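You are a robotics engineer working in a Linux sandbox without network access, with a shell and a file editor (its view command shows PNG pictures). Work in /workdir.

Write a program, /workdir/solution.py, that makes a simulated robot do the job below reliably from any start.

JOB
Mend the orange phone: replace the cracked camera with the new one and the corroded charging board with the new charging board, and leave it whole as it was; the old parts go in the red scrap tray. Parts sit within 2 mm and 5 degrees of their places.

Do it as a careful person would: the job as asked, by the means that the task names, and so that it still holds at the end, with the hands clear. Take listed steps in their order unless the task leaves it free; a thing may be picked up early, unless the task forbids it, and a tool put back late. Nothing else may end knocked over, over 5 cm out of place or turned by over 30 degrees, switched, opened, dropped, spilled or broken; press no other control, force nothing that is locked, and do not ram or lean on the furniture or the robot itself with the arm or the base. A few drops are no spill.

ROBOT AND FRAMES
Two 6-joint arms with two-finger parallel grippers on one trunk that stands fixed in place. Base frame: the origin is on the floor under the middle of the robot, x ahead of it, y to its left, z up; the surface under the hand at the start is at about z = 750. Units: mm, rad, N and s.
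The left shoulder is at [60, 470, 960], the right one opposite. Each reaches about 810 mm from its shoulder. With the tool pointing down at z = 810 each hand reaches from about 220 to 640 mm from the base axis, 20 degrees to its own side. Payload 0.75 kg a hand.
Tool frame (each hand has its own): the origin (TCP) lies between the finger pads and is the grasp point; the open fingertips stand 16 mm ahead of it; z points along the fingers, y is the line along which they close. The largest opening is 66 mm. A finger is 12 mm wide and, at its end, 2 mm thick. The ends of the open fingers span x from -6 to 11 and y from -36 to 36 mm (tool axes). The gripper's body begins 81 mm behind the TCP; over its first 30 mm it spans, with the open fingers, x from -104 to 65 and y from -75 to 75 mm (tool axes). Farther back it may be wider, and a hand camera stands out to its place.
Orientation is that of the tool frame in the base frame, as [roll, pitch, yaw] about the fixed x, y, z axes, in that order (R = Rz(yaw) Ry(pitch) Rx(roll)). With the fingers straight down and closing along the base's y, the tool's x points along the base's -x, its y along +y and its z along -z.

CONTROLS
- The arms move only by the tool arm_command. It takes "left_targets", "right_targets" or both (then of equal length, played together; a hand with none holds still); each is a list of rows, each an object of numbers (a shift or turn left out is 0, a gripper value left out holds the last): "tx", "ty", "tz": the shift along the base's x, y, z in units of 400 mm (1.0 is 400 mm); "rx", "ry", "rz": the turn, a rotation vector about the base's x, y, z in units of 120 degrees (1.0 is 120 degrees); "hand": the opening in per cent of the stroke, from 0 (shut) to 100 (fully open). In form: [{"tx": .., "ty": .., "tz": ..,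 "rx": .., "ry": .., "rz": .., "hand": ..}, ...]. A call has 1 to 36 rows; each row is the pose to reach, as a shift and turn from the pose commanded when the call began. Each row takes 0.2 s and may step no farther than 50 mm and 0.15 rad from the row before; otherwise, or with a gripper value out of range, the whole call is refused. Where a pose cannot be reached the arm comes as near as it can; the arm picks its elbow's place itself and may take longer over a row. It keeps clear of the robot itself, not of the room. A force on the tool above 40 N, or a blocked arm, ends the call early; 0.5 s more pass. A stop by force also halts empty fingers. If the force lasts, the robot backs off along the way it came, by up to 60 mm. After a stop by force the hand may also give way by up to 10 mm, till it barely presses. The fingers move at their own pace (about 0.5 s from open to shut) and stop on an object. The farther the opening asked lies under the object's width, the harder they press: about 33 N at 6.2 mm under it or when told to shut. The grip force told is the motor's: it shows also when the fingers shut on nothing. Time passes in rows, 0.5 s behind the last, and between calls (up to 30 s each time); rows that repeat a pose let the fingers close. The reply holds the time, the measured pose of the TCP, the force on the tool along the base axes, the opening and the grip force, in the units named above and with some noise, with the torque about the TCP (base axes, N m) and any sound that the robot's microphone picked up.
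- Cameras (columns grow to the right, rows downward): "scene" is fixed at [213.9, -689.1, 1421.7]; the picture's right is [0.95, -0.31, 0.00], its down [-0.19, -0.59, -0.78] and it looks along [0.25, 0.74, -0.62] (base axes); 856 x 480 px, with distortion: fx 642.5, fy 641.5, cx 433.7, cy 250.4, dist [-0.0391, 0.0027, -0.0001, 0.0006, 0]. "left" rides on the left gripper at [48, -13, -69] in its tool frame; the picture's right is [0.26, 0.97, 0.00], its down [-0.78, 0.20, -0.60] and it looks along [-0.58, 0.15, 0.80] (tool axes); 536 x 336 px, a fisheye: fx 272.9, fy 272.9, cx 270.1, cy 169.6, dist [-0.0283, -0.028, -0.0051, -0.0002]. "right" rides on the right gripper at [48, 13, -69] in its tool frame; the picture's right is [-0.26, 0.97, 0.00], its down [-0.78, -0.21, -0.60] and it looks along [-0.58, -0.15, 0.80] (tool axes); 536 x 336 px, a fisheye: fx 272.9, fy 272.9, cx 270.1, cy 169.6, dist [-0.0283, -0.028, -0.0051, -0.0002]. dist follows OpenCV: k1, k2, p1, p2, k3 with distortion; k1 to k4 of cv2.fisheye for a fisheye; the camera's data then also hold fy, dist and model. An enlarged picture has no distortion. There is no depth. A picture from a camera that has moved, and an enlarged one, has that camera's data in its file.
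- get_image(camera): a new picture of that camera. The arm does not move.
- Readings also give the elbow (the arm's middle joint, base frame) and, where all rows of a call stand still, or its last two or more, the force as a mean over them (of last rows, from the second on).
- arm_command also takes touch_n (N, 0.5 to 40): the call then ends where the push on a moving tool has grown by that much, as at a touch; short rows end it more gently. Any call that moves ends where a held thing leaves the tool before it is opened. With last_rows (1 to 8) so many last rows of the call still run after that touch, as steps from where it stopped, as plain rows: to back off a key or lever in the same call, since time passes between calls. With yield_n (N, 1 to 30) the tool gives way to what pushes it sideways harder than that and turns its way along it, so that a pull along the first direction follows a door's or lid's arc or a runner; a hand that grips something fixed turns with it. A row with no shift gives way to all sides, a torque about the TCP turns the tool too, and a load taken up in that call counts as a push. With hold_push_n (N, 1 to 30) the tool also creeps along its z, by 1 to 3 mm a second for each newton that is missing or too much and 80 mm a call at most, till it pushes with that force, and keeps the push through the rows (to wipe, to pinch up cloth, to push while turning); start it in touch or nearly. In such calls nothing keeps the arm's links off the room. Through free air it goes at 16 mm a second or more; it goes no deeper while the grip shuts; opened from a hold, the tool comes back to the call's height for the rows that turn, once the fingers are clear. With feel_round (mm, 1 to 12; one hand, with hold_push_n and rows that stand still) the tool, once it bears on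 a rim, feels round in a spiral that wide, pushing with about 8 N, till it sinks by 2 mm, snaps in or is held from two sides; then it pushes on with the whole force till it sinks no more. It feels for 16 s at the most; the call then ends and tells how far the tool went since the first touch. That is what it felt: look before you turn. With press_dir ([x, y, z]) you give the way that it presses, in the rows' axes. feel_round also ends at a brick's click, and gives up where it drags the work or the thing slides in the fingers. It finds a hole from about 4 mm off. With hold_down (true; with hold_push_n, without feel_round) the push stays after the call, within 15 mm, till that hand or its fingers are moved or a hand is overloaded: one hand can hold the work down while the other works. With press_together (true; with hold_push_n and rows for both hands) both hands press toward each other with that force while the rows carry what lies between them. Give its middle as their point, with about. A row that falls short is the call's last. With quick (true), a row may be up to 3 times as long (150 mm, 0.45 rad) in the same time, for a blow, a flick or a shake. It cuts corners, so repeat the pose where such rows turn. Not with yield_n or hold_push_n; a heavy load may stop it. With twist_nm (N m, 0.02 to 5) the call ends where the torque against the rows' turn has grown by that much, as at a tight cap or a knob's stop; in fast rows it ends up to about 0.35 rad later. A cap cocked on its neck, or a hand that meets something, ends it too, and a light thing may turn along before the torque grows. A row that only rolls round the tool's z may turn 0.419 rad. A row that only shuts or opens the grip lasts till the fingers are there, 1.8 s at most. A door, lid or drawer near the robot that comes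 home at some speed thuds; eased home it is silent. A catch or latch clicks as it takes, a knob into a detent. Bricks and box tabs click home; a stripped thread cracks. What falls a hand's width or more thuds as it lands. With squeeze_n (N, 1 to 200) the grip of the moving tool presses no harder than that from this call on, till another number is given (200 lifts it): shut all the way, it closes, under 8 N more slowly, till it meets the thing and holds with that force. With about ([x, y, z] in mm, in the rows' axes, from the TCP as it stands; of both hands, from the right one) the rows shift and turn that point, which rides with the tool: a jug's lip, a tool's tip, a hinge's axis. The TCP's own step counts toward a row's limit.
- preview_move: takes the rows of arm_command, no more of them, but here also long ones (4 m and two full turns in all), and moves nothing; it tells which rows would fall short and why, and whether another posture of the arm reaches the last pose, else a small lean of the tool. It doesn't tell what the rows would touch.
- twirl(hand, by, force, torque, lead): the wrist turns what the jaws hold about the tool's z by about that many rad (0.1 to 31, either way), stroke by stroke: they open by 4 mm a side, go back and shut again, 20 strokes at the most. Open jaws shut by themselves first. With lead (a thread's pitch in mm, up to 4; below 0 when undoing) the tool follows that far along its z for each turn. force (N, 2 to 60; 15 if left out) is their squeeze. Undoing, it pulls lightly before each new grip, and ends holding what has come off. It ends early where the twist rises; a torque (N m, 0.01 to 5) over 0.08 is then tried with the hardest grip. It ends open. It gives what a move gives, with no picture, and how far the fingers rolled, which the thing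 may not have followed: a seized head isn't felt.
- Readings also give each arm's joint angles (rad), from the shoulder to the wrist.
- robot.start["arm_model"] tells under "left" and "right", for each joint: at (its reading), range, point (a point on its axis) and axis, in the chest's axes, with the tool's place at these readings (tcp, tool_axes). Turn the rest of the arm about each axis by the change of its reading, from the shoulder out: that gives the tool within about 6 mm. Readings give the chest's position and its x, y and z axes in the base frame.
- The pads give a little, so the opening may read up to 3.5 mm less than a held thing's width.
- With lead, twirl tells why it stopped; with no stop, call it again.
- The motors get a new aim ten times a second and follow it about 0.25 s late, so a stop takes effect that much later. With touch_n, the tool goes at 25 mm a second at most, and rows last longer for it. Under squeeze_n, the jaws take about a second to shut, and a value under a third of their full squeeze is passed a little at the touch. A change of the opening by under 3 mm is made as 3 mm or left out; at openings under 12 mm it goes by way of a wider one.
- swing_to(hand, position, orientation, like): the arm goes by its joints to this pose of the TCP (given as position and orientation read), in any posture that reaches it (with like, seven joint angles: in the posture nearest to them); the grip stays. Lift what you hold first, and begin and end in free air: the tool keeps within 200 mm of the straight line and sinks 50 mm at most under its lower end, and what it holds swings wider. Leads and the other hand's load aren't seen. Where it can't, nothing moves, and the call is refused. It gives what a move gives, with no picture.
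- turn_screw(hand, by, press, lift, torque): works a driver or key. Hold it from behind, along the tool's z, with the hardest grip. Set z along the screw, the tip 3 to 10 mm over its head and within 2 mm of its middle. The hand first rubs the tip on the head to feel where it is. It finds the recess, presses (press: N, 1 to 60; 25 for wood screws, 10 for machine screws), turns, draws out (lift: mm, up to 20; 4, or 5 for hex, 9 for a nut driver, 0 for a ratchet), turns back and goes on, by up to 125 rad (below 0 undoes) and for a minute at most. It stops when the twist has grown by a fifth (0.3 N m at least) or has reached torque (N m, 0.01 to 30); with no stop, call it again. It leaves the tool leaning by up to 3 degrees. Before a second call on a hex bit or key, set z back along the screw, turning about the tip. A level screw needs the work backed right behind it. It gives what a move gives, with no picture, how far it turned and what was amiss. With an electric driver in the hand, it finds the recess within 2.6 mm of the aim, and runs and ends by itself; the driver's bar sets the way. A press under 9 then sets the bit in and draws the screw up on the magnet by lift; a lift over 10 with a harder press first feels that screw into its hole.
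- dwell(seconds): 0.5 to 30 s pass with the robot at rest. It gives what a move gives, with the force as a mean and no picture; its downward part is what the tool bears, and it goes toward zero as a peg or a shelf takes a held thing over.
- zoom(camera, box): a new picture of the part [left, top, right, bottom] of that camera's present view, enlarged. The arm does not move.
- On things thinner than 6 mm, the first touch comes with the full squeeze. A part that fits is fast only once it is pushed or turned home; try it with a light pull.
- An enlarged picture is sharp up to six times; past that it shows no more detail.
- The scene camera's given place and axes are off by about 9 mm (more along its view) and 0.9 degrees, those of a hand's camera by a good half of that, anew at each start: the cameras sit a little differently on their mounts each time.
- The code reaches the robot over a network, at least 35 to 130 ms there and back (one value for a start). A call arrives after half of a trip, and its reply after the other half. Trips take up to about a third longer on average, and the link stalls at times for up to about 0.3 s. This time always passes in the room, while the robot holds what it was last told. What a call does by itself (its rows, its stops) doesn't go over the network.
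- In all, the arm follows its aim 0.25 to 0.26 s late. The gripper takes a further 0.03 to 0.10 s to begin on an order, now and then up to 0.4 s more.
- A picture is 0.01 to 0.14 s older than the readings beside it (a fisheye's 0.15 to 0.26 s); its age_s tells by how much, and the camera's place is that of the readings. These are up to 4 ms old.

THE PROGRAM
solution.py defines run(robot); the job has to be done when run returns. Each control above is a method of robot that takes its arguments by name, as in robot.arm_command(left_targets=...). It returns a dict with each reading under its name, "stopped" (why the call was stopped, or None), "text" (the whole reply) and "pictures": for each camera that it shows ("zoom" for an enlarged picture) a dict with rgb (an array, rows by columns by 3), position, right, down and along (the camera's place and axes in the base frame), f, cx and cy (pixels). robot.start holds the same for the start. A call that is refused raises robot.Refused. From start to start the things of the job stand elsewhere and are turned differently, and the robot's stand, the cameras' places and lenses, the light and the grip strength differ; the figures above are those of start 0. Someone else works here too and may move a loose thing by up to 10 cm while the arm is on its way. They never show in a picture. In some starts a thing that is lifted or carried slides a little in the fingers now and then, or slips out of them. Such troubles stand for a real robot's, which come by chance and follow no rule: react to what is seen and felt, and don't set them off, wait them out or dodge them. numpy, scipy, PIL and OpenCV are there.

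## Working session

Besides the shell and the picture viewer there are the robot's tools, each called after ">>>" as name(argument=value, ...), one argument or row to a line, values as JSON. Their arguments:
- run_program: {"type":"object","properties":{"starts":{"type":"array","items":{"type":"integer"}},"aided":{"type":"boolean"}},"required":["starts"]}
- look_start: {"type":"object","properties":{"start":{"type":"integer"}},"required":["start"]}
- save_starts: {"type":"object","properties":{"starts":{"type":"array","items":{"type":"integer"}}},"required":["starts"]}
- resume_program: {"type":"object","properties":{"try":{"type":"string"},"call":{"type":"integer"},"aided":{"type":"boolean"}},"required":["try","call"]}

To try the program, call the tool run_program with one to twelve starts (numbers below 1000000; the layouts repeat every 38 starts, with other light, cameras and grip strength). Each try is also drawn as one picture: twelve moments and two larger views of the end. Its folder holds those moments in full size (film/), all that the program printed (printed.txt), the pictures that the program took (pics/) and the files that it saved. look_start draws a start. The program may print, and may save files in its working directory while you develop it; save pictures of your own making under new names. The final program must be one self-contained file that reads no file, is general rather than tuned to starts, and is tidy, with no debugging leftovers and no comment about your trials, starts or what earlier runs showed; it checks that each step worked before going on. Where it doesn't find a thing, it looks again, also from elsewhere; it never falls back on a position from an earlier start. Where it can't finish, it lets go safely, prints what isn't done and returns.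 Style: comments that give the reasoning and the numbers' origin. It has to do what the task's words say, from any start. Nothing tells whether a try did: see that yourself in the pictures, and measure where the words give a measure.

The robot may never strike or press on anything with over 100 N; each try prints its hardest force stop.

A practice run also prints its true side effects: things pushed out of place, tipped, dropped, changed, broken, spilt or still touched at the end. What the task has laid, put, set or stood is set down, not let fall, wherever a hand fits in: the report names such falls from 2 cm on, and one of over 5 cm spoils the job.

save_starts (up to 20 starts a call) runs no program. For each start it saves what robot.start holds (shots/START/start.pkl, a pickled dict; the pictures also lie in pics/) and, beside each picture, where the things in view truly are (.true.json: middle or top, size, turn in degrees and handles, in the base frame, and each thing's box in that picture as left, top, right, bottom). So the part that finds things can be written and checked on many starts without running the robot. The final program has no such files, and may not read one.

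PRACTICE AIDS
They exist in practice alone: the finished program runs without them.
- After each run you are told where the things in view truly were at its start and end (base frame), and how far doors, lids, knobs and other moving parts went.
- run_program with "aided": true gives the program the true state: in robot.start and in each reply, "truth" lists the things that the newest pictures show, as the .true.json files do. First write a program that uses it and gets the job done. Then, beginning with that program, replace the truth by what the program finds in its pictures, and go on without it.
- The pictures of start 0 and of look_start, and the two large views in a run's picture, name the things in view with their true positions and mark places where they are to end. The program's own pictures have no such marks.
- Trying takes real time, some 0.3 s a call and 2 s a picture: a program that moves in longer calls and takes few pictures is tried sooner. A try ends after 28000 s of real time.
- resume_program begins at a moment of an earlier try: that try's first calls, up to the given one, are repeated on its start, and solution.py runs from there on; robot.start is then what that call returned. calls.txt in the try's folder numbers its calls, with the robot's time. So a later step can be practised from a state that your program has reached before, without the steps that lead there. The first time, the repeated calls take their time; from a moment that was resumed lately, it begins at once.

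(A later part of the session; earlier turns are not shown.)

```bash
cd /workdir && sed -n 386,535p runs/037_start99/out.txt | cut -c1-250
```

```text
[403] spot new charging board [-26.92  54.02  26.85] yaw -45.5 tilt 11.9 |true [-23.  66.   0.] -49 9 0.74 0.73
[403] spot new charging board [-24.55  43.63  34.49] yaw 142.5 tilt 15.6 |true [-23.  66.   0.] -49 9 0.46 0.65
[403] inspected new charging board [-22.98  66.21   5.79] yaw -49.0 tilt 8.2 |true [-23.  66.   0.] -49 9 0.93
[403] PLAN in the phone right grip [-48.   0.] 0 lean 0 new charging board [-21.85   0.    32.8 ] yaw -0.0 tilt 0.0 off [ 0.  0. -0.]  4.5
[407] located right [410.42 -98.91  43.18] [-0.17  0.21  0.28] [ 0.22 -0.08  0.05] 0.69
[407] see new charging board [-23.41  66.32   5.75] yaw -49.2 tilt 8.3 |true [-23.  66.   0.] -49 9 0.90
[410] located right [ 412.11 -100.58   29.47] [-0.12 -0.27 -0.2 ] [ 0.11 -0.14  0.03] 0.69
[410] see new charging board [-23.52  66.32   5.74] yaw -49.2 tilt 8.3 |true [-23.  66.   0.] -49 9 0.89
[412]       settle 1 [-0.18  0.06  0.26] [0.17 0.13 0.14]
[413]    down [0.01 0.46 0.24] [-0.03 -0.23 -0.16]
[413]       settle 0 [-0.01 -0.46 -0.24] [0.03 0.23 0.16]
[414] gripped 18.9 [-0.41 -0.59 -0.79]
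[416] located right [ 412.6  -101.89   19.8 ] [ 0.19 -0.01  0.53] [-0.02  0.11 -0.03] 0.67
[416] load new charging board [-23.27  65.39   5.92] yaw -49.2 tilt 8.3 |true [-23.  66.   0.] -50 9 0.88 [ 0.64 -0.13  0.39 -0.33  0.01  0.22]
[418]    TEXT ['stopped in row 6 (right hand): the held thing left the tool; the commanded pose is now the measured one']
[418] MISHAP stopped in row 6 (right hand): the held thing left the tool; the commanded pose is now the measured one
[425] located right [ 402.18 -124.64   71.18] [ 0.29  0.06 -0.85] [-0.24  0.06 -0.1 ] 0.76
[428] located right [ 413.17 -144.36   72.32] [-0.36 -0.02  0.16] [-0.04 -0.01  0.  ] 0.89
[428] spot new charging board [-18.39  67.48   4.11] yaw -44.1 tilt 9.6 |true [-19.  68.   0.] -44 8 0.90 0.90
[428] spot new charging board [-18.39  67.48   4.1 ] yaw -44.1 tilt 9.6 |true [-19.  68.   0.] -44 8 0.90 0.88
[428] spot new charging board [-18.44  67.48   4.22] yaw -44.2 tilt 9.6 |true [-19.  68.   0.] -44 8 0.92 0.74
[428] spot new charging board [-20.2   66.74   8.22] yaw -43.8 tilt 9.3 |true [-19.  68.   0.] -44 8 0.88 0.71
[428] spot new charging board [-8.59 55.13 11.62] yaw 140.7 tilt 5.4 |true [-19.  68.   0.] -44 8 0.55 0.67
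[428] spot new charging board [-19.03  67.6    5.31] yaw -43.4 tilt 8.2 |true [-19.  68.   0.] -44 8 0.92 0.92
[428] spot new charging board [-19.03  67.6    5.31] yaw -43.4 tilt 8.2 |true [-19.  68.   0.] -44 8 0.93 0.85
[428] spot new charging board [-24.25  55.52  26.38] yaw -40.6 tilt 12.3 |true [-19.  68.   0.] -44 8 0.72 0.75
[428] spot new charging board [-20.71  50.59  30.28] yaw -17.2 tilt 33.1 |true [-19.  68.   0.] -44 8 0.40 0.56
[428] spot new charging board [-16.8   47.8   28.74] yaw 139.5 tilt 12.5 |true [-19.  68.   0.] -44 8 0.67 0.55
[428] inspected new charging board [-19.22  67.23   5.91] yaw -43.5 tilt 8.4 |true [-19.  68.   0.] -44 8 0.90
[428] PLAN in the phone right grip [-48.   0.] 0 lean 0 new charging board [-21.85   0.    32.8 ] yaw -0.0 tilt 0.0 off [ 0.  0. -0.]  5.9
[433] located right [412.84 -99.81  44.01] [-0.11 -0.1   0.17] [0.15 0.06 0.14] 0.65
[433] see new charging board [-19.45  67.55   5.8 ] yaw -43.3 tilt 8.4 |true [-19.  68.   0.] -44 8 0.88
[436] located right [ 414.93 -100.14   32.93] [0.26 0.29 0.15] [ 0.02 -0.06  0.03] 0.64
[436] see new charging board [-19.54  67.51   5.75] yaw -43.4 tilt 8.4 |true [-19.  68.   0.] -44 8 0.88
[439]       settle 2 [0.35 0.12 0.88] [-0.28  0.11  0.03]
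[440]    down [-0.7   0.01  0.23] [ 0.29 -0.1  -0.14]
[440]       settle 0 [ 0.7  -0.01 -0.23] [-0.29  0.1   0.14]
[441] gripped 18.9 [-0.31 -0.49 -0.69]
[443] located right [ 413.82 -102.68   19.73] [-0.1   0.13  0.37] [-0.02  0.25 -0.25] 0.66
[443] load new charging board [-20.12  66.64   5.99] yaw -43.3 tilt 8.4 |true [-20.  67.   0.] -43 8 0.88 [ 0.35 -0.    0.48  0.13 -0.24  0.43]
[448] located right [415.3  -98.97  35.47] [ 0.25 -0.16 -0.32] [ 0.1  -0.27  0.28] 0.67
[448] load new charging board [-18.34  70.66  21.85] yaw -43.1 tilt 8.6 |true [-18.  71.  16.] -43 8 0.77 [ 0.02 -0.    0.06  0.29 -0.14 -0.04]
[449] DROP new charging board [-21.47  41.27  43.82] yaw -0
[451] MISHAP dropped on purpose
[458] located right [ 410.67 -148.78   85.66] [-0.16 -0.09 -0.14] [-0.26  0.03 -0.2 ] 0.82
[461] located right [ 417.64 -162.35   84.76] [-0.01 -0.08  0.06] [ 0.08 -0.03  0.03] 0.92
[461] spot new charging board [-20.    58.51   4.92] yaw -10.6 tilt 11.4 |true [-21.  59.   0.] -11 12 0.89 0.93
[461] spot new charging board [-20.    58.51   4.92] yaw -10.6 tilt 11.3 |true [-21.  59.   0.] -11 12 0.89 0.89
[461] spot new charging board [-20.02  58.5    4.97] yaw -10.7 tilt 11.3 |true [-21.  59.   0.] -11 12 0.89 0.83
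[461] spot new charging board [-20.02  58.5    4.98] yaw -10.6 tilt 11.4 |true [-21.  59.   0.] -11 12 0.89 0.70
[461] spot new charging board [-19.12  51.56  31.18] yaw 169.5 tilt 4.9 |true [-21.  59.   0.] -11 12 0.31 0.58
[461] spot new charging board [-20.66  58.51   6.31] yaw -10.4 tilt 11.9 |true [-21.  59.   0.] -11 12 0.94 0.89
[461] spot new charging board [-20.67  58.49   6.36] yaw -10.4 tilt 11.9 |true [-21.  59.   0.] -11 12 0.94 0.89
[461] spot new charging board [-20.66  58.51   6.33] yaw -10.4 tilt 11.9 |true [-21.  59.   0.] -11 12 0.95 0.86
[461] spot new charging board [-20.66  58.51   6.32] yaw -10.4 tilt 11.9 |true [-21.  59.   0.] -11 12 0.95 0.79
[461] spot new charging board [-20.86  58.     7.26] yaw -10.1 tilt 12.3 |true [-21.  59.   0.] -11 12 0.94 0.75
[461] inspected new charging board [-20.72  58.25   6.76] yaw -10.4 tilt 12.2 |true [-21.  59.   0.] -11 12 0.92
[461] PLAN in the phone right grip [-48.   0.] 0 lean 0 new charging board [-21.85   0.    32.8 ] yaw -0.0 tilt 0.0 off [ 0.  0. -0.]  7.1
[465] located right [ 410.17 -116.18   45.41] [ 0.42 -0.14 -0.62] [-0.19 -0.05 -0.06] 0.65
[465] see new charging board [-20.73  58.24   6.74] yaw -10.1 tilt 12.2 |true [-21.  59.   0.] -11 12 0.71
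[468] located right [ 408.99 -118.72   33.7 ] [-0.27  0.1  -0.22] [ 0.08 -0.05  0.06] 0.62
[468] see new charging board [-20.65  58.28   6.7 ] yaw -10.1 tilt 12.2 |true [-21.  59.   0.] -11 12 0.76
[470]       settle 1 [-0.47  0.15 -0.14] [ 0.06  0.11 -0.03]
[471]    down [0.81 0.37 0.42] [ 0.17 -0.25  0.08]
[471]       settle 0 [-0.81 -0.37 -0.42] [-0.17  0.25 -0.08]
[472] gripped 11.8 [-0.  -0.1 -0. ]
[472] MISHAP the fingers have missed the new charging board
[477]    TRUTH moved new charging board [429.0, -135.0, 759.0] -> [428.0, -132.0, 752.0] -96.0 1
[477]    TRUTH moved cracked camera [490.0, -94.0, 757.0] -> [490.0, -66.0, 757.0] -96.0 0
[477]    TRUTH moved corroded charging board [498.0, -75.0, 756.0] -> [501.0, -50.0, 756.0] -116.0 0
[477]    TRUTH moved scrap tray [509.0, -80.0, 760.0] -> [516.0, -48.0, 760.0] 71.0 0
[478] located right [ 398.49 -130.7    72.81] [0.07 0.03 0.43] [-0.04  0.12 -0.  ] 0.77
[481] located right [ 412.11 -155.82   73.37] [-0.29 -0.13  0.3 ] [0.05 0.   0.  ] 0.92
[481] spot new charging board [-21.92  62.01  -0.02] yaw -5.6 tilt 0.3 |true [-22.  62.  -1.] -6 1 0.74 0.72
[481] spot new charging board [-21.52  62.19   0.08] yaw -5.2 tilt 2.6 |true [-22.  62.  -1.] -6 1 0.85 0.71
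[481] spot new charging board [-21.74  62.03  -0.39] yaw -5.6 tilt 0.9 |true [-22.  62.  -1.] -6 1 0.85 0.69
[481] spot new charging board [-21.74  62.04  -0.4 ] yaw -5.6 tilt 0.8 |true [-22.  62.  -1.] -6 1 0.89 0.69
[481] spot new charging board [-31.82  56.93  34.48] yaw 166.1 tilt 3.1 |true [-22.  62.  -1.] -6 1 0.19 0.51
[481] spot new charging board [-21.82  62.33  -0.42] yaw -5.5 tilt 1.1 |true [-22.  62.  -1.] -6 1 0.96 0.77
[481] spot new charging board [-30.62  51.09  22.39] yaw 11.0 tilt 27.6 |true [-22.  62.  -1.] -6 1 0.46 0.70
[481] spot new charging board [-21.84  62.3   -0.36] yaw -5.5 tilt 1.2 |true [-22.  62.  -1.] -6 1 0.97 0.70
[481] spot new charging board [-29.7   47.22  26.42] yaw -25.8 tilt 52.2 |true [-22.  62.  -1.] -6 1 0.34 0.60
[481] spot new charging board [-25.17  47.88  28.35] yaw -6.4 tilt 18.0 |true [-22.  62.  -1.] -6 1 0.36 0.58
[481] inspected new charging board [-21.94  62.01   0.11] yaw -5.6 tilt 0.7 |true [-22.  62.  -1.] -6 1 0.93
[481] PLAN in the phone right grip [-52.75   0.  ] 90 lean 0 new charging board [-21.85   0.    32.8 ] yaw -0.0 tilt 0.0 off [ 0.  0. -0.]  21.8
[485] located right [ 400.9  -118.67   41.61] [-0.16  0.07  0.11] [-0.02  0.02 -0.08] 0.9
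[485] see new charging board [-21.84  62.04   0.07] yaw -5.4 tilt 0.1 |true [-22.  62.  -1.] -6 1 0.91
[488] located right [ 399.76 -119.75   27.94] [ 0.06 -0.02  0.12] [-0.   -0.09  0.02] 0.87
[488] see new charging board [-21.88  61.99   0.1 ] yaw -5.5 tilt 0.1 |true [-22.  62.  -1.] -6 1 0.88
[489]       settle 0 [0.6  0.43 1.11] [ 0.17 -0.24  0.11]
[490]    down [-1.66 -1.15 -1.48] [-0.32  0.36 -0.05]
[491]       settle 1 [-0.45 -0.93  0.01] [ 0.01 -0.04  0.16]
[492] gripped 16.8 [-0.2  0.5  0.2]
[494] located right [ 400.7  -118.02   17.72] [ 0.02 -0.16 -0.1 ] [0.09 0.07 0.14] 0.81
[494] load new charging board [-21.74  62.42  -0.63] yaw -5.6 tilt 1.6 |true [-22.  62.  -1.] -6 1 0.94 [ 0.1   0.03 -1.18 -0.77 -1.17 -0.  ]
[495]    TEXT ['stopped in row 8 (right hand): the held thing left the tool; the commanded pose is now the measured one']
[495] MISHAP stopped in row 8 (right hand): the held thing left the tool; the commanded pose is now the measured one
[502] located right [ 396.42 -128.34   71.51] [ 0.36  0.32 -0.52] [-0.06 -0.03 -0.12] 0.77
[505] located right [ 408.69 -154.19   73.02] [-0.41 -0.09  0.42] [-0.02 -0.06  0.13] 0.93
[505] spot new charging board [-20.33  62.11  -3.13] yaw -5.5 tilt 2.7 |true [-22.  62.  -1.] -5 1 0.85 0.69
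[505] spot new charging board [-21.9   61.99  -0.3 ] yaw -5.4 tilt 1.1 |true [-22.  62.  -1.] -5 1 0.83 0.69
[505] spot new charging board [-21.16  61.8    0.82] yaw -5.7 tilt 5.5 |true [-22.  62.  -1.] -5 1 0.91 0.60
[505] spot new charging board [-10.53  58.76  22.68] yaw 174.3 tilt 36.4 |true [-22.  62.  -1.] -5 1 0.34 0.54
[505] spot new charging board [-26.21  58.32  30.06] yaw 175.6 tilt 7.3 |true [-22.  62.  -1.] -5 1 0.36 0.49
[505] spot new charging board [-21.98  62.22  -0.34] yaw -5.4 tilt 1.2 |true [-22.  62.  -1.] -5 1 0.93 0.80
[505] spot new charging board [-22.    62.21  -0.31] yaw -5.4 tilt 1.2 |true [-22.  62.  -1.] -5 1 0.94 0.73
[505] spot new charging board [-22.02  62.15  -0.2 ] yaw -5.3 tilt 1.1 |true [-22.  62.  -1.] -5 1 0.81 0.73
[505] spot new charging board [-25.32  55.91  12.49] yaw 0.2 tilt 11.5 |true [-22.  62.  -1.] -5 1 0.47 0.72
[505] spot new charging board [-30.46  52.17  20.01] yaw 9.2 tilt 23.8 |true [-22.  62.  -1.] -5 1 0.44 0.70
[505] inspected new charging board [-22.09  61.98   0.06] yaw -5.4 tilt 0.8 |true [-22.  62.  -1.] -5 1 0.92
[505] PLAN in the phone right grip [-52.75   0.  ] 90 lean 0 new charging board [-21.85   0.    32.8 ] yaw -0.0 tilt 0.0 off [ 0.  0. -0.]  23.3
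[509] located right [ 399.9  -119.97   41.62] [-0.1   0.22  0.26] [-0.01  0.01 -0.11] 0.9
[509] see new charging board [-22.    61.98   0.07] yaw -5.3 tilt 0.1 |true [-22.  62.  -1.] -5 1 0.90
[512] located right [ 399.68 -119.95   28.98] [ 0.16 -0.28 -0.02] [0.01 0.09 0.04] 0.87
[512] see new charging board [-22.02  61.95   0.1 ] yaw -5.3 tilt 0.1 |true [-22.  62.  -1.] -5 1 0.88
[513]       settle 0 [-0.25  0.37  0.21] [ 0.15  0.1  -0.05]
[514]    down [-0.26 -0.74  0.11] [-0.19  0.    0.05]
[514]       settle 0 [ 0.26  0.74 -0.11] [ 0.19 -0.   -0.05]
[515] gripped 16.8 [ 0.2  -0.01 -0.01]
[517] located right [ 400.22 -120.33   17.81] [ 0.01 -0.16  0.06] [0.02 0.02 0.09] 0.85
[517] load new charging board [-22.15  61.95   0.13] yaw -5.2 tilt 0.4 |true [-22.  62.  -1.] -5 1 0.84 [ 0.06  0.21 -0.06  0.03 -0.25 -0.01]
[518]    TEXT ['stopped in row 12 (right hand): the held thing left the tool; the commanded pose is now the measured one']
[518] MISHAP stopped in row 12 (right hand): the held thing left the tool; the commanded pose is now the measured one
[525] located right [ 395.52 -126.93   71.46] [ 0.34  0.03 -0.68] [ 0.04 -0.06 -0.15] 0.76
[528] located right [ 410.56 -152.6    72.52] [-0.34  0.19  0.47] [0.   0.03 0.14] 0.92
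[528] spot new charging board [-22.07  61.9   -0.25] yaw -5.4 tilt 1.1 |true [-22.  62.  -1.] -5 1 0.83 0.67
[528] spot new charging board [-21.68  61.74   1.3 ] yaw -5.7 tilt 5.0 |true [-22.  62.  -1.] -5 1 0.79 0.53
[528] spot new charging board [-22.5   61.41   6.57] yaw 174.7 tilt 12.1 |true [-22.  62.  -1.] -5 1 0.41 0.52
[528] spot new charging board [-20.89  36.23  31.79] yaw -20.1 tilt 57.6 |true [-22.  62.  -1.] -5 1 0.15 0.51
[528] spot new charging board [-31.21  57.92  30.69] yaw 166.1 tilt 5.8 |true [-22.  62.  -1.] -5 1 0.19 0.50
[528] spot new charging board [-22.13  62.16  -0.36] yaw -5.3 tilt 1.2 |true [-22.  62.  -1.] -5 1 0.96 0.80
[528] spot new charging board [-29.58  50.33  23.47] yaw 9.2 tilt 24.0 |true [-22.  62.  -1.] -5 1 0.42 0.69
[528] spot new charging board [-22.15  62.09  -0.22] yaw -5.4 tilt 1.2 |true [-22.  62.  -1.] -5 1 0.96 0.68
[528] spot new charging board [-25.59  48.48  28.31] yaw -6.4 tilt 16.2 |true [-22.  62.  -1.] -5 1 0.37 0.61
[528] spot new charging board [-27.12  49.13  27.9 ] yaw -11.7 tilt 22.0 |true [-22.  62.  -1.] -5 1 0.24 0.57
[528] inspected new charging board [-22.23  61.89   0.11] yaw -5.4 tilt 0.9 |true [-22.  62.  -1.] -5 1 0.92
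[528] PLAN in the phone right grip [-52.75   0.  ] 90 lean 0 new charging board [-21.85   0.    32.8 ] yaw -0.0 tilt 0.0 off [ 0.  0. -0.]  24.8
[532] located right [ 400.85 -118.64   41.69] [0.17 0.08 0.25] [-0.04 -0.   -0.14] 0.9
[532] see new charging board [-22.1   61.91   0.07] yaw -5.3 tilt 0.1 |true [-22.  62.  -1.] -5 1 0.89
[535] located right [ 399.5  -120.03   26.47] [-0.27 -0.01  0.  ] [-0.01 -0.01 -0.04] 0.86
[535] see new charging board [-22.15  61.86   0.1 ] yaw -5.3 tilt 0.1 |true [-22.  62.  -1.] -5 1 0.88
[537]       settle 1 [ 0.25 -0.16 -0.22] [-0.02 -0.16 -0.13]
[538]    down [-0.43  0.12 -0.06] [-0.03  0.2   0.13]
[538]       settle 0 [ 0.43 -0.12  0.06] [ 0.03 -0.2  -0.13]
[539] gripped 16.8 [ 0.3 -0.1 -0. ]
[541] located right [ 400.25 -119.66   17.37] [ 0.24 -0.15 -0.2 ] [0.   0.01 0.14] 0.81
[541] load new charging board [-22.26  61.89   0.05] yaw -5.1 tilt 0.4 |true [-22.  62.  -1.] -5 1 0.82 [ 0.14  0.19  0.13 -0.05 -0.36 -0.15]
[544]    TEXT ['stopped in row 8 (right hand): the held thing left the tool; the commanded pose is now the measured one']
[544] MISHAP stopped in row 8 (right hand): the held thing left the tool; the commanded pose is now the measured one
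[551] located right [ 403.8  -126.35   71.54] [ 0.02  0.17 -0.55] [ 0.12  0.1  -0.1 ] 0.79
```

```bash
cd /workdir && cat src/e_hand.py src/d_arm.py
```

```text
# ---------------------------------------------------------------- looking with a hand

# Boxes of the hand camera's picture; the fingertips are near column 268, row 105.
WIDE, MIDDLE = [70, 20, 470, 280], [120, 10, 420, 200]
PICTURE_AGE = 0.2  # s; the hand cameras' pictures are about this much older than the readings
SWING_HEIGHT = 125.0  # a swing may dip by 50 mm, and the fingertips must still clear the phone


def facing(heading, lean=0.0):
    """The tool's axes with the fingers down, or leaning so that they point a little ahead."""
    return rot((0, 0, heading)) @ rot((0, -lean, 0)) @ DOWN


class Hand(Arm):
    """An arm that tells from its camera where its tool truly is."""

    def __init__(self, robot, side, sounds):
        super().__init__(robot, side, sounds)
        picture = robot.start["pictures"][side]
        self.centre, self.f = (picture["cx"], picture["cy"]), picture["f"]
        self.size = np.array(picture["rgb"].shape[1::-1])
        self.sign = 1 if side == "left" else -1
        self.looked = None  # the tool's pose at the last look
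        self.calibrated = False

    def view(self, box):
        """An enlarged picture, which unlike the fisheye's own has no distortion."""
        reply = self.robot.zoom(camera=self.side, box=box)
        self.listen(reply)
        view = View(reply["pictures"]["zoom"])
        self.attach([view])
        return view

    def attach(self, views):
        """Give the views the poses of the camera and the fingers, as these are now believed to be."""
        for view in views:
            view.pose, view.fingers = self.tool @ self.mount, (finger_shape(self.opening), self.tool)

    def box(self, point, radius):
        """The part of the fisheye's picture that shows this much round a point."""
        ray = carry(inv(self.tool @ self.mount), point)
        half = np.clip(self.f * radius / norm(ray), 90, 150) * np.array([1, 0.7])
        middle = np.clip(self.centre + self.f * unit(ray[:2]) * np.arccos(unit(ray)[2]), half, self.size - half)
        return [int(v) for v in np.r_[middle - half, middle + half]]

    def park(self):
        """Rise clear of the bench and go to the robot's side, out of the other arm's way."""
        if self.tool[2, 3] < SWING_HEIGHT:
            self.move(shifted(self.tool, (0, 0, SWING_HEIGHT - self.tool[2, 3])))
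        self.swing(pose((300, 300 * self.sign, 1050), DOWN))

    def enter(self, point):
        """Swing in over the bench and come down to where the grid round this point shows well."""
        high, low = self.gaze(point, SWING_HEIGHT, 0), self.gaze(point, 80, 0)
        q = None if high is None or low is None else self.solve(high)
        if q is None:
            raise Mishap("a place is out of the arm's reach")
        self.swing(self.forward(q)[0])
        self.move(low)
        self.looked = None
        if not self.calibrated:
            self.calibrate()

    def calibrate(self):
        """Find where the camera sits on the hand from the outline of the fingers."""
        corner = pose(self.mount[:3, 3])
        ahead = inv(self.mount) @ corner
        sightings = []
        for opening in (40, STROKE):
            self.fingers(opening)
            for box in (WIDE, MIDDLE):
                sightings.append((self.view(box), ahead, finger_edges(self.opening).moved(inv(corner))))
        found, share = fit_edges(sightings, spread((6, 4, 5), 0.5))
        note("mount", inv(ahead @ found @ inv(corner))[:3, 3], six(found)[3:] / DEG, share)  #DEV
        if share < 0.7:
            raise Mishap("the fingers do not stand out from what is behind them")
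        self.mount, self.calibrated = inv(ahead @ found @ inv(corner)), True

    def align(self, views, tool, edges, scene, sigma, search=True):
        """Fit the tool's pose, from a guess, to these edges: the pose and the share of them seen."""
        self.rest = gap(tool, self.modelled(self.q, self.errors)[0])
        self.attach(views)
        shown = [seen_edges(view, scene + [view.fingers], edges).moved(inv(tool)) for view in views]
        found, share = fit_edges([(view, inv(self.mount), seen) for view, seen in zip(views, shown)], sigma, search)
        return tool @ inv(found), share * min(1, sum(map(len, shown)) / 60)

    def locate(self, fixed, scene, boxes):
        """Look, and correct the tool's pose by the mat's grid and the things that stand fast."""
        time.sleep(PICTURE_AGE)  # or the first picture may show the end of the move
        views, guess = [self.view(box) for box in boxes], self.tool
        things = Edges.join(shape.edges.moved(place) for shape, place in fixed)
        edges = Edges.join([things, grid_edges(guess[:2, 3], 70 + guess[2, 3])])
        tool, share = guess, 0
        if self.looks:  # the farther the hand has come since the last look, the more it may be off
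            way = np.inf if self.looked is None else norm(gap(guess, self.looked) / spread(50, 15))
            tool, share = self.align(views, guess, edges, scene, spread(1, 0.35) * min(1 + way, 4.5))
        # The bare readings may be 12 mm and 10 degrees off. A right fit shows about 0.8 of the edges, a wrong one 0.4.
        for sought, sigma in ((edges, spread(6, 2.5)), (things, spread(8, 3)), (edges, spread(6, 5))):
            if share < (0.6 if self.looks else 0.75):
                rough, _ = self.align(views, guess, sought, scene, sigma)
                other = self.align(views, rough, edges, scene, spread(2, 0.7))
                tool, share = other if other[1] > share + 0.08 else (tool, share)
        if norm(tool[:3, 3] - guess[:3, 3]) > 0.7:  # other edges are hidden from there
            tool, share = self.align(views, tool, edges, scene, spread(1, 0.35), False)
        note("located", self.side, tool[:3, 3], gap(tool, guess)[:3], gap(tool, guess)[3:] / DEG, round(share, 2))  #DEV
        if share < (0.45 if self.looks else 0.6):
            self.rest = gap(guess, self.modelled(self.q, self.errors)[0])
            raise Mishap("the mat's grid is not to be seen")
        self.learn(tool)
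        self.looked = tool
        self.attach(views)
        for view in views:  #DEV
            note("view", view, self.tool, self.opening)  #DEV
        return views

    def gaze(self, point, height, turn):
        """A pose, the fingertips at this height, from which the point shows between the fingers.

        The hand faces the point from the shoulder's side, or from this far round it.
        """
        toward = point - self.shoulder
        axes = facing(np.arctan2(toward[1], toward[0]) + turn)
        camera = self.mount[:3, 3]
        drop = height - point[2] + TIP - camera[2]
        for slope in np.arange(0.6, 1.5, 0.1):  # ahead over down; the tips themselves are at 0.5
            tool = pose(point - axes @ (camera + drop * np.array([-slope, -camera[1] / 85, 1])), axes)
            if np.isfinite(self.strain(tool)):
                return tool
        return None


# ---------------------------------------------------------------- arm

JOINTS = [0, 1, 3, 4, 5, 6]  # of the seven readings; the third is no joint
STIFFNESS = np.array([45, 280, 240, 11, 39, 12]) * 1e3  # N mm / rad, from presses on the mat
# A joint moves only while its aim lies outside this band (rad) round it, measured by small steps.
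BAND = np.array([5.2, 3.3, 6.7, 1.9, 1.9, 5.9]) * 1e-3
# The arm's weight shifts and widens the bands, by so much for each mm that the tool stands out from the joint.
SAG = np.array([0, 43.5, 32, 40, 20, 0]) * 1e-6
DRAG = np.array([0, 19.7, 0, 0, 0, 0]) * 1e-6
IDLE = np.array([1, 1, 1.5, 3, 1, 5]) * 1e-3  # rad, each worth about half a millimetre
SCATTER = spread(0.5, 0.13)  # by this much the same move ends elsewhere each time
ROW = spread(45, 7.5)  # the longest step that is asked of one row
ELBOW_LEAST = 0.5  # rad; the elbow is straight at 0.2, and near that it answers poorly
WRIST = 200.0  # from the TCP back to the wrist
FULL_REACH = 600.0  # from shoulder to wrist, with the elbow bent that little
REACH = FULL_REACH - 10  # what is planned with, since corrections need some room
TABLE = 750.0


class Arm:
    """One arm: its kinematics, what its pictures have taught about them, and exact moves.

    Poses are in the station's frame. The readings are some degrees off, which is modelled by
    offsets of the joints, the base and the hand; what is left at the last look is added as it is.
    """

    def __init__(self, robot, side, sounds):
        self.robot, self.side, self.sounds = robot, side, sounds
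        model, chest = robot.start["arm_model"][side], np.array(robot.start["chest position"])
        self.zero = np.array(model["at"])[JOINTS]
        self.points = np.array(model["point"])[JOINTS] + chest
        self.axes = unit(np.array(model["axis"])[JOINTS])
        self.home = pose(model["tcp"] + chest, Rotation.from_matrix(np.transpose(model["tool_axes"])).as_matrix())
        self.read(robot.start)
        self.aim = self.q.copy()
        self.bias = np.zeros(6)  # what SAG misses, learned on the way
        self.base = flat(0, 0, -TABLE)  # the base frame in the station's frame
        self.errors = np.zeros(18)
        self.rest = np.zeros(6)
        self.looks = []
        camera = View(robot.start["pictures"][side]).pose
        self.mount = inv(self.reading) @ camera

    # -- kinematics

    def forward(self, q):
        """The tool's pose in the base frame by the readings q, and its Jacobian."""
        motion, points, axes = np.eye(4), [], []
        for point, axis, angle in zip(self.points, self.axes, q - self.zero):
            points.append(carry(motion, point))
            axes.append(motion[:3, :3] @ axis)
            turn = rot(axis * angle)
            motion = motion @ pose(point - turn @ point, turn)
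        tool = motion @ self.home
        return tool, np.vstack([np.cross(axes, tool[:3, 3] - np.array(points)).T, np.transpose(axes)])

    def modelled(self, q, errors):
        """The same in the station's frame, with these errors of the joints, the base and the hand (six each)."""
        tool, jacobian = self.forward(q + errors[:6])
        base = small(errors[6:12]) @ self.base
        return base @ tool @ small(errors[12:]), np.kron(np.eye(2), base[:3, :3]) @ jacobian

    def truly(self, q):
        """The same by all that the pictures have taught."""
        tool, jacobian = self.modelled(q, self.errors)
        return shifted(tool, self.rest), jacobian

    @property
    def tool(self):
        return self.truly(self.q)[0]

    def solve(self, goal, q=None, model=None):
        """The readings at which the tool is at goal; None if the arm does not reach it."""
        q = np.array(self.q if q is None else q)
        if model is None:
            model, q[2] = self.truly, max(q[2], ELBOW_LEAST)
        scale = np.array([1, 1, 1, 200, 200, 200])
        for _ in range(40):
            tool, jacobian = model(q)
            miss, jacobian = gap(goal, tool) * scale, jacobian * scale[:, None]
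            if norm(miss) < 0.01:
                return q
            step = np.linalg.solve(jacobian.T @ jacobian + np.eye(6), jacobian.T @ miss)
            q += step * min(1, 0.2 / abs(step).max())
        return None

    @property
    def shoulder(self):
        return carry(small(self.errors[6:12]) @ self.base, self.points[1]) + self.rest[:3]

    def reach(self, tools):
        """From the shoulder to the wrist, for each of these poses."""
        return tools[..., :3, :] @ inv(small(self.errors[12:])) @ (0, 0, -WRIST, 1) - self.shoulder

    def strain(self, tools):
        """How awkward each of these poses is for the arm; infinite where it is out of bounds."""
        reach = self.reach(tools)
        stretch, heading, lean = norm(reach, axis=-1), heading_of(tools), np.arccos(np.clip(-tools[..., 2, 2], -1, 1))
        skew = heading - np.arctan2(reach[..., 1], reach[..., 0]) / 2
        strain = (np.maximum(stretch - 565, 0) / 20) ** 2 + (lean / (14 * DEG)) ** 2 + (skew / (70 * DEG)) ** 2
        within = (stretch > 300) & (stretch < REACH) & (abs(heading) < 102 * DEG) & (lean < 48 * DEG)
        return np.where(within, strain, np.inf)

    def learn(self, tool):
        """Take in that the tool is now seen to be at this pose."""
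        fresh = all(abs(q - self.q).max() > 0.06 for q, _ in self.looks)
        if fresh:
            self.looks = self.looks[-24:] + [(self.q.copy(), tool)]
            expected = np.r_[np.array([2, 1, 1, 5, 3, 5]) * DEG, spread((15, 15, 5), (0.3, 0.3, 2)), spread(3, 1)]

            def misses(scaled):
                return np.concatenate([gap(seen, self.modelled(q, scaled * expected)[0]) / spread(0.5, 0.15)
                                       for q, seen in self.looks] + [scaled])
            self.errors = least_squares(misses, self.errors / expected, max_nfev=4).x * expected
        self.rest = gap(tool, self.modelled(self.q, self.errors)[0])

    # -- calls

    def read(self, reply):
        side = self.side
        axes = Rotation.from_euler("xyz", reply[side + "_orientation"]).as_matrix()
        self.reading = pose(reply[side + "_position"], axes)
        # The pose is told ten times as finely as the angles, so they are worked back from it.
        rough = np.array(reply[side + "_joint angles"])[JOINTS]
        q = self.solve(self.reading, rough, self.forward)
        self.q = rough if q is None else q
        self.force = np.array(reply[side + "_wrist_force"])  #DEV
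        self.opening = reply[side + "_opening"]
        self.listen(reply)

    def listen(self, reply):
        for line in reply["text"].splitlines():
            if line.startswith("heard: "):
                self.sounds += line[len("heard: "):].split(", ")

    def call(self, control, **arguments):
        try:
            reply = control(**arguments)
        except self.robot.Refused as refusal:
            raise Mishap(f"the {self.side} arm refused a move: {refusal}") from None
        self.read(reply)
        return reply

    def swing(self, goal):
        """Go to a pose of the base frame by the joints, after which the aim is known exactly."""
        angles = Rotation.from_matrix(goal[:3, :3]).as_euler("xyz")
        self.call(self.robot.swing_to, hand=self.side, position=goal[:3, 3].tolist(), orientation=angles.tolist())
        aim = self.solve(goal, self.q, self.forward)
        self.aim = self.q.copy() if aim is None else aim

    def reset(self):
        """Learn the aim anew where the arm stands; a stop leaves it in doubt."""
        self.swing(self.forward(self.q + self.lead(0))[0])

    def send(self, aims, opening=None):
        """Play a row for each of these aims (joint angles), and more where they lie far apart."""
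        steps = []
        for start, end in zip([self.aim] + aims, aims):
            change = gap(self.forward(end)[0], self.forward(start)[0]) / ROW
            count = 1 + int(max(norm(change[:3]), norm(change[3:])))
            steps += [start + (end - start) * k / count for k in range(1, count + 1)]
        for first in range(0, len(steps), 36):
            start, rows = self.forward(self.aim)[0], []
            for aim in steps[first:first + 36]:
                change = gap(self.forward(aim)[0], start) / spread(400, 120)
                rows.append(dict(zip(("tx", "ty", "tz", "rx", "ry", "rz"), change.tolist())))
                if opening is not None:
                    rows[-1]["hand"] = float(np.clip(100 * opening / STROKE, 0, 100))
            reply = self.call(self.robot.arm_command, **{self.side + "_targets": rows})
            self.aim = aim
            if reply["stopped"] or "out of reach" in reply["text"]:
                self.aim = self.q + np.clip(0, self.lead(-1), self.lead(1))
                raise Mishap(reply["stopped"] or "a row fell short")

    def fingers(self, opening):
        """Open or shut the fingers with the arm at ease, so that the jolt does not move it."""
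        self.send([self.q + self.lead(0)] * 3, opening)

    # -- exact moves

    def lead(self, way, q=None):
        """How far the aims must lie from the joints for these to move this way (-1, 0 or 1 each)."""
        levers = self.forward(self.q if q is None else q)[1][2]
        return SAG * levers + self.bias + way * (BAND + DRAG * abs(levers))

    def follow(self, path, opening=None, free=True, least=IDLE):
        """Go along these readings, with each joint's aim leading it by its friction band.

        A joint that has less than the least to go is left where it sticks, or keeps its lead.
        """
        last = ([self.q] + path)[-2]
        easing = [path[-1] + share * (last - path[-1]) for share in (0.35, 0.12, 0)]  # or the joints overshoot
        path = np.array([self.q, *path[:-1], *easing])
        way, turned, aims = np.zeros(6), path[0], []
        for k in range(1, len(path)):
            ahead = path[k:] - path[k - 1]
            beyond = abs(ahead) > least
            onward = np.where(beyond.any(0), np.sign(ahead[beyond.argmax(0), range(6)]), way)
            way, turned = onward, np.where(onward == way, turned, path[k - 1])
            if not aims:
                aims.append(path[0] + self.lead(way))  # take up the slack first, so that the path is straight
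            aims.append(path[k] + self.lead(way, path[k]))
        self.send(aims + [aims[-1]], opening)
        if free:  # from the joints that have surely moved; slowly, since one move is mostly scatter
            self.bias += 0.06 * (path[-1] - self.q) * (abs(path[-1] - turned) > 0.006)
        note("follow", self.side, path[0], path[-1], self.q, way, turned, free, len(path), np.r_[self.bias, BAND], self.forward(self.q)[1][2])  #DEV

    def path(self, goals, pace):
        """The readings along straight lines through these poses, bent inward where the arm is too short."""
        path, now, q = [], self.tool, self.q
        for goal in goals:
            change = gap(goal, now)
            count = int(np.ceil(max(norm(change[:3]) / pace, norm(change[3:]) / 0.08, 1)))
            for k in range(1, count + 1):
                tool = shifted(now, change * k / count)
                reach = self.reach(tool)
                q = self.solve(shifted(tool, unit(reach) * min(0, FULL_REACH - norm(reach))), q)
                if q is None or q[2] < ELBOW_LEAST - 0.15:
                    raise Mishap("a place is out of the arm's reach")
                path.append(q)
            now = goal
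        return path

    def move(self, *goals, pace=25.0, opening=None, free=True):
        """Go along straight lines through these poses, pace mm a row."""
        self.follow(self.path(goals, pace), opening, free)

    def slant(self):
        """The way the tool goes, for each mm of height, when the shoulder alone turns."""
        way = self.truly(self.q)[1][:, 1]
        return way / way[2]

    def settle(self, goal, within, tries, slanted=False, free=True):
        """Nudge the joints till the tool is within these bounds (mm, rad) of the goal.

        Every joint that is moved misses a little, so as few as will do are moved. With slanted,
        what counts sideways is how far the tool is from the shoulder's arc through the goal.
        """
        measure = np.eye(6)
        measure[:2, 2] = -self.slant()[:2] * slanted
        measure /= within[:, None]
        for attempt in range(tries + 1):
            tool, jacobian = self.truly(self.q)
            miss, jacobian = measure @ gap(goal, tool), measure @ jacobian
            if abs(miss).max() < 1 or attempt == tries:
                note("settle", attempt, miss * within)  #DEV
                return abs(miss).max() < 1
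            scatter = inv(self.forward(self.q)[1]) * SCATTER
            options = []
            for pattern in range(1, 64):
                chosen = [j for j in range(6) if pattern >> j & 1]
                step = np.zeros(6)
                step[chosen] = np.linalg.lstsq(jacobian[:, chosen], miss, rcond=None)[0]
                cost = norm(miss - jacobian @ step) ** 2 + norm(jacobian[:, chosen] @ scatter[chosen]) ** 2
                options.append((cost, pattern, step))
            self.follow([self.q + min(options)[2]], free=free, least=1e-4)

    def sink(self, depth):
        """Go down by the shoulder alone: the other joints stick, so the tool cannot stray sideways."""
        turn = -np.eye(6)[1] * depth / self.truly(self.q)[1][2, 1]
        self.follow([self.q + share * turn for share in (0.35, 0.7, 1)], free=False, least=1e-4)

    def bear(self, forces):
        """Push straight down with the fingertips, harder step by step (N), till a snap is heard.

        The joints' known stiffness gives the force far better than the readings do.
        """
        q, snaps = self.q, self.sounds.count("snap")
        tool, jacobian = self.truly(q)
        give = jacobian.T @ np.r_[0, 0, -1, np.cross(tool[:3, :3] @ TIPS, (0, 0, -1))] / STIFFNESS
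        band = self.lead(1) - self.lead(0)
        for force in forces:
            aim = q + force * give + self.lead(np.clip(force * give / band, -1, 1))
            self.send([(self.aim + aim) / 2] + [aim] * 3)
            note("bear", force, gap(self.tool, tool)[:3], self.force)  #DEV
            if self.sounds.count("snap") > snaps:
                return
        self.send([(self.aim + self.q + self.lead(0)) / 2] + [self.q + self.lead(0)] * 2)
```

```bash
cd /workdir && cat src/c_wshapes.py | sed -n 1,228p; cat dev/zs.py
```

```text
# ---------------------------------------------------------------- solid models

def ring(x0, x1, y0, y1, z, radius=0.0):
    """The corners of a level rectangle, rounded by the radius."""
    if not radius:
        return np.array([(x1, y1, z), (x0, y1, z), (x0, y0, z), (x1, y0, z)], float)
    centres = ring(x0 + radius, x1 - radius, y0 + radius, y1 - radius, z)
    angles = (np.arange(4)[:, None] + np.linspace(0, 1, 5)) * np.pi / 2
    corners = (centres[:, None] + radius * np.stack([np.cos(angles), np.sin(angles), 0 * angles], -1)).reshape(-1, 3)
    return corners[norm(corners - np.roll(corners, 1, 0), axis=1) > 1e-6]


def block(x, y, z, colour, radius=0.0):
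    """An upright block between these bounds."""
    return ring(*x, *y, z[0], radius), ring(*x, *y, z[1], radius), colour


def disc(x, y, radius, z, colour):
    return block((x - radius, x + radius), (y - radius, y + radius), z, colour, radius)


class Shape:
    """A rigid thing made of convex blocks, each a lower ring, an upper ring and a colour.

    A block without a colour only hides what lies behind it. The first blocks, as many as are
    called blunt, have no edges sharp enough to measure by.
    """

    def __init__(self, name, *blocks, blunt=0, pitch=1.0):
        self.name = name
        planes, colours, edges = [], [], []
        for low, high, colour in blocks:
            planes.append(np.unique(ConvexHull(np.vstack([low, high])).equations.round(6), axis=0))
            colours += [colour or (np.nan,) * 3] * len(planes[-1])
            if colour is None or len(planes) <= blunt:
                continue
            lines = [line for rim in (low, high) for line in zip(rim, np.roll(rim, 1, 0))]
            if len(low) == 4:
                lines += zip(low, high)
            edges += [Edges.line(a, b, (0, 0, 0), pitch) for a, b in lines if norm(a - b) > 0.5]
        self.ends = np.cumsum([len(p) for p in planes])
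        self.planes, self.colours, self.edges = np.vstack(planes), np.array(colours, float), Edges.join(edges)
        self.blocks = [np.vstack(b[:2]) for b in blocks]
        self.corners = np.vstack(self.blocks)
        low, high = self.corners.min(0), self.corners.max(0)
        self.foot = np.r_[(low + high)[:2] / 2, low[2]]  # the middle of its underside
        self.top, self.radius = high[2], norm((high - low)[:2]) / 2
        lowest = [low for low, _, _ in blocks if low[0, 2] < self.foot[2] + 0.5]
        self.sole = Edges.join(Edges.line(a, b, (0, 0, 0), 4.0, 0)  # points round its underside
                               for low in lowest for a, b in zip(low, np.roll(low, 1, 0))).points
        self.rims = [high for _, high, colour in blocks if colour]

    def cast(self, origin, rays):
        """How far along each ray this thing is met, and on which of its planes."""
        toward = rays @ self.planes[:, :3].T
        toward[toward == 0] = 1e-12
        meets = -(self.planes[:, :3] @ origin + self.planes[:, 3]) / toward
        entries, exits = np.where(toward < 0, meets, -np.inf), np.where(toward > 0, meets, np.inf)
        depth, plane = np.full(len(rays), np.inf), np.zeros(len(rays), int)
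        for first, end in zip([0, *self.ends], self.ends):
            entry = entries[:, first:end].max(1)
            nearer = (entry > 0) & (entry < exits[:, first:end].min(1)) & (entry < depth)
            depth[nearer], plane[nearer] = entry[nearer], first + entries[nearer, first:end].argmax(1)
        return depth, plane


def cast(view, scene, pixels):
    """What the models (shape, pose) put at these pixels: depth, colour and the face's normal."""
    rays = view.rays(pixels) @ view.pose[:3, :3].T
    depth = view.pose[2, 3] / np.maximum(-rays[:, 2], 1e-3)
    colour, normal = np.tile(MAT, (len(rays), 1)).astype(float), np.tile([0.0, 0, 1], (len(rays), 1))
    for shape, place in scene:
        corners = carry(inv(view.pose) @ place, shape.corners)
        outline = view.pixels(corners)
        behind = corners[:, 2].min() < 1  # then the outline is no bound
        near = np.flatnonzero(((pixels > outline.min(0)) & (pixels < outline.max(0))).all(1) | behind)
        meets, plane = shape.cast(carry(inv(place), view.pose[:3, 3]), rays[near] @ place[:3, :3])
        nearer = meets < depth[near]
        near, plane = near[nearer], plane[nearer]
        depth[near], colour[near] = meets[nearer], shape.colours[plane]
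        normal[near] = shape.planes[plane, :3] @ place[:3, :3].T
    return depth, colour, normal


def seen_edges(view, scene, edges):
    """Of these edges (station's frame), those that show in the view, with their steps in tone."""
    points = carry(inv(view.pose), edges.points)
    pixels = view.pixels(points)
    chosen = view.inside(pixels, 5) & (points[:, 2] > 20)
    edges, points, pixels = edges.only(chosen), points[chosen], pixels[chosen]
    along = unit(view.pixels(points + 0.01 * edges.along @ view.pose[:3, :3]) - pixels)
    across = np.c_[-along[:, 1], along[:, 0]]
    depth, colour, normal = (a.reshape(3, len(edges), *a.shape[1:]) for a in
                             cast(view, scene, np.vstack([pixels - 1.5 * across, pixels, pixels + 1.5 * across])))
    chosen = (depth[1] > points[:, 2] - 0.15) & np.isfinite(colour).all((0, 2))
    thin = np.isnan(edges.step[:, 0])
    # Side faces get about half the light of top faces, but that varies, most of all on metal;
    # so a step between faces of steel, or from a light thing to the ground, may have either sign.
    shaded = tone(colour * (0.55 + 0.45 * np.clip(normal[..., 2:], 0, 1)))
    step = shaded[2] - shaded[0]
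    sides = colour[[0, 2]]
    creased = ((normal[0] * normal[2]).sum(1) < 0.8) & (sides == STEEL).all((0, 2))
    contrast = norm(tone(colour[2]) - tone(colour[0]), axis=1)
    chosen &= np.where(thin, (colour == MAT).all((0, 2)), creased | (contrast > 0.15))
    step[creased | (sides == MAT).all(2).any(0) & ~(sides == DARK).all(2).any(0)] = 0
    step[thin] = np.nan
    if len(edges):  # a grid line needs mat round it, and no edge shows where glare has made both sides white
        beside = view.sample(np.stack([pixels - 3 * across, pixels + 3 * across]))
        chosen &= np.where(thin, is_mat(beside).all(0), beside.min((0, 2)) < 215)
    return Edges(edges.points, edges.along, step).only(chosen)


class Relief:
    """How high the modelled things stand over each square millimetre round a place."""

    def __init__(self, scene, middle, margin=0):
        self.corner = np.round(middle[:2]) - 400
        heights = np.zeros((800, 800), np.float32)
        blocks = [carry(place, corners) for shape, place in scene for corners in shape.blocks]
        for corners in sorted(blocks, key=lambda corners: corners[:, 2].max()):
            outline = cv2.convexHull(np.rint(corners[:, :2] - self.corner).astype(np.int32))
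            cv2.fillConvexPoly(heights, outline, corners[:, 2].max())
        self.heights = cv2.dilate(heights, cv2.getStructuringElement(cv2.MORPH_ELLIPSE, (2 * margin + 1,) * 2))

    def __call__(self, points):
        cells = np.clip(points[..., :2] - self.corner + 0.5, 0, 799).astype(int)
        return self.heights[cells[..., 1], cells[..., 0]]

    def gap(self, points):
        """By how much the points could sink before one of them touches."""
        return (points[..., 2] - self(points)).min(-1)


# ---------------------------------------------------------------- finding a thing anywhere

def probes(shape, reach):
    """Pairs of points just inside and outside each patch of colour on the thing's top."""
    inner, outer = [], []
    for rim in shape.rims:
        around = Edges.join(Edges.line(a, b, (0, 0, 0), 0.25, 0) for a, b in zip(rim, np.roll(rim, -1, 0)))
        around = around.only(np.linspace(0, len(around), 8 + int(len(around) / 16 / reach), endpoint=False).astype(int))
        inward = np.cross((0, 0, 1), around.along)
        inner.append(around.points + inward * min(reach, np.ptp(rim, axis=0)[:2].min() / 2.5))
        outer.append(around.points - inward * reach)
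    pairs = np.stack([np.vstack(inner), np.vstack(outer)])
    above = shape.foot + (0, 0, 1e5)
    depth, plane = shape.cast(above, pairs.reshape(-1, 3) - above)
    inside, outside = np.where(np.isfinite(depth)[:, None], shape.colours[plane], -1).reshape(pairs.shape)
    chosen = np.isfinite(inside + outside).all(1) & (inside != outside).any(1)
    return pairs[:, chosen] - shape.foot, inside[chosen]


def resting(shape, yaw, spots, relief, fallen):
    """How the thing could lie with its middle over each of these spots, as (axes, middles).

    It lies level, or, if it may have fallen, leans so that its middle is as low as can be.
    """
    sole = (shape.sole - shape.foot)[::1 + len(shape.sole) // 16] * 0.9
    sole = np.vstack([sole, sole[::2] / 2])
    level = rot((0, 0, yaw))
    under = relief(spots[:, None] + sole @ level.T)
    yield level, spots + under.max(1)[:, None] * (0, 0, 1)
    spots = spots[np.ptp(under, axis=1) > 2]
    if fallen and len(spots):
        turns = [level @ rot(tilt * rot((0, 0, k * np.pi / 4))[0]) for tilt in (0.22, 0.45, 0.7) for k in range(8)]
        heights = np.array([-relief.gap(spots[:, None] + sole @ axes.T) for axes in turns])
        for axes, height in zip(turns, heights):
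            yield axes, (spots + height[:, None] * (0, 0, 1))[height < heights.min(0) + 2]


def likely_places(view, shape, middle, radius, relief, raised, fallen):
    """Where within the radius the thing might lie, the likeliest first, as (score, pose).

    Every place and turn is tried on a lattice, resting on the relief. A pair of probes scores
    if the inner one is nearer to the patch's colour than the outer one: that holds in any light.
    """
    reach = np.clip(shape.radius / 13, 1.3, 5)
    pairs, colours = probes(shape, reach)
    palette, kinds = np.unique(colours, axis=0, return_inverse=True)
    unlike = tone(view.without([view.fingers])) - tone(palette)[:, None, None]
    unlike = norm(unlike - 0.6 * unlike.mean(3, keepdims=True), axis=3)  # brightness counts less than hue
    to_camera = inv(view.pose)

    def scores(turned, feet):
        turned, feet = turned @ to_camera[:3, :3].T, carry(to_camera, feet)
        points = turned.astype(np.float32) + feet.astype(np.float32)[:, None, None]
        found = unlike[(kinds.ravel(), *view.cells(points))]
        return np.nan_to_num(np.clip((found[:, 1] - found[:, 0]) / 0.2, -1, 1), nan=0.2).mean(1)

    spots = lattice(middle * (1, 1, 0), radius + reach, 1.4 * reach)
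    spots = spots[norm((spots - middle)[:, :2], axis=1) < radius + reach]
    spots = spots[view.inside(view.pixels(carry(to_camera, spots)), -60)]
    tries = []
    for yaw in np.linspace(0, 2 * np.pi, int(4.5 * shape.radius / reach), endpoint=False):
        for axes, feet in resting(shape, yaw, spots, relief, fallen):
            feet[:, 2] = np.maximum(feet[:, 2], raised)
            score = scores(pairs @ axes.T, feet)
            tries += [(score[k], feet[k], axes) for k in np.argsort(-score)[:4]]
    chance, places = np.random.default_rng(0), []
    tries.sort(key=lambda t: -t[0])
    for _ in range(12):
        if not tries:
            break
        score, foot, axes = tries[0]
        tries = [t for t in tries if norm(t[1] - foot) > 4 * reach or shape.radius > 15 and norm(t[2] - axes) > 0.5]
        for size in (1, 1, 0.6, 0.6, 0.3):  # the middle of the best among nearby poses
            swing = reach / shape.radius
            nudges = size * chance.normal(size=(200, 6)) * ((reach,) * 2 + (1,) + (2 * swing * fallen,) * 2 + (swing,))
            turns = Rotation.from_rotvec(nudges[:, 3:]).as_matrix() @ axes
            near = scores(np.einsum("kij,abj->kabi", turns, pairs), foot + nudges[:, :3])
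            best = np.argsort(-near)[:10]
            score, foot, axes = near[best].mean(), foot + nudges[best, :3].mean(0), rot(nudges[best, 3:].mean(0)) @ axes
        places.append((score, pose(foot, axes) @ pose(-shape.foot)))
    return sorted(places, key=lambda p: -p[0])


def measure(views, scene, shape, place, sigma, about=None):
    """Fit a thing, expected within sigma (its own axes) of a place: its pose and share of edges."""
    about = pose(shape.foot) if about is None else about
    for search in (True, False):
        frame, edges = place @ about, shape.edges.moved(place)
        shown = [seen_edges(view, scene + [view.fingers, (shape, place)], edges) for view in views]
        sightings = [(view, inv(view.pose) @ frame, seen.moved(inv(frame))) for view, seen in zip(views, shown)]
        found, share = fit_edges(sightings, sigma, search)
        place = frame @ found @ inv(about)
    return place, share * min(1, sum(map(len, shown)) / 30)  # a few points fit anywhere
import sys,cv2,glob,numpy as np
run=sys.argv[1]; cols=int(sys.argv[2]); sel=sys.argv[3:]
fs=sorted(glob.glob(f'/workdir/runs/{run}/pics/*_zoom.png'),key=lambda f:int(f.split('/')[-1].split('_')[0]))
num=lambda f:int(f.split('/')[-1].split('_')[0])
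out=[]
for s in sel:
    if '-' in s:
        p=s.split('-'); a,b=int(p[0]),int(p[1]); st=int(p[2]) if len(p)>2 else 1
        out+=[f for f in fs if a<=num(f)<=b][::st]
    else: out+=[f for f in fs if num(f)==int(s)]
W=1500//cols; ims=[]
for f in out:
    im=cv2.imread(f); k=W/im.shape[1]; im=cv2.resize(im,None,fx=k,fy=k,interpolation=cv2.INTER_AREA)
    im=cv2.copyMakeBorder(im,0,max(0,int(W*.72)-im.shape[0]),0,W-im.shape[1],0)[:int(W*.72)]
    cv2.putText(im,str(num(f)),(4,16),0,.55,(0,255,0),2); ims.append(im)
while len(ims)%cols: ims.append(np.zeros_like(ims[0]))
cv2.imwrite('/workdir/pics/t.png',np.vstack([np.hstack(ims[i:i+cols]) for i in range(0,len(ims),cols)])); print(len(out))
```

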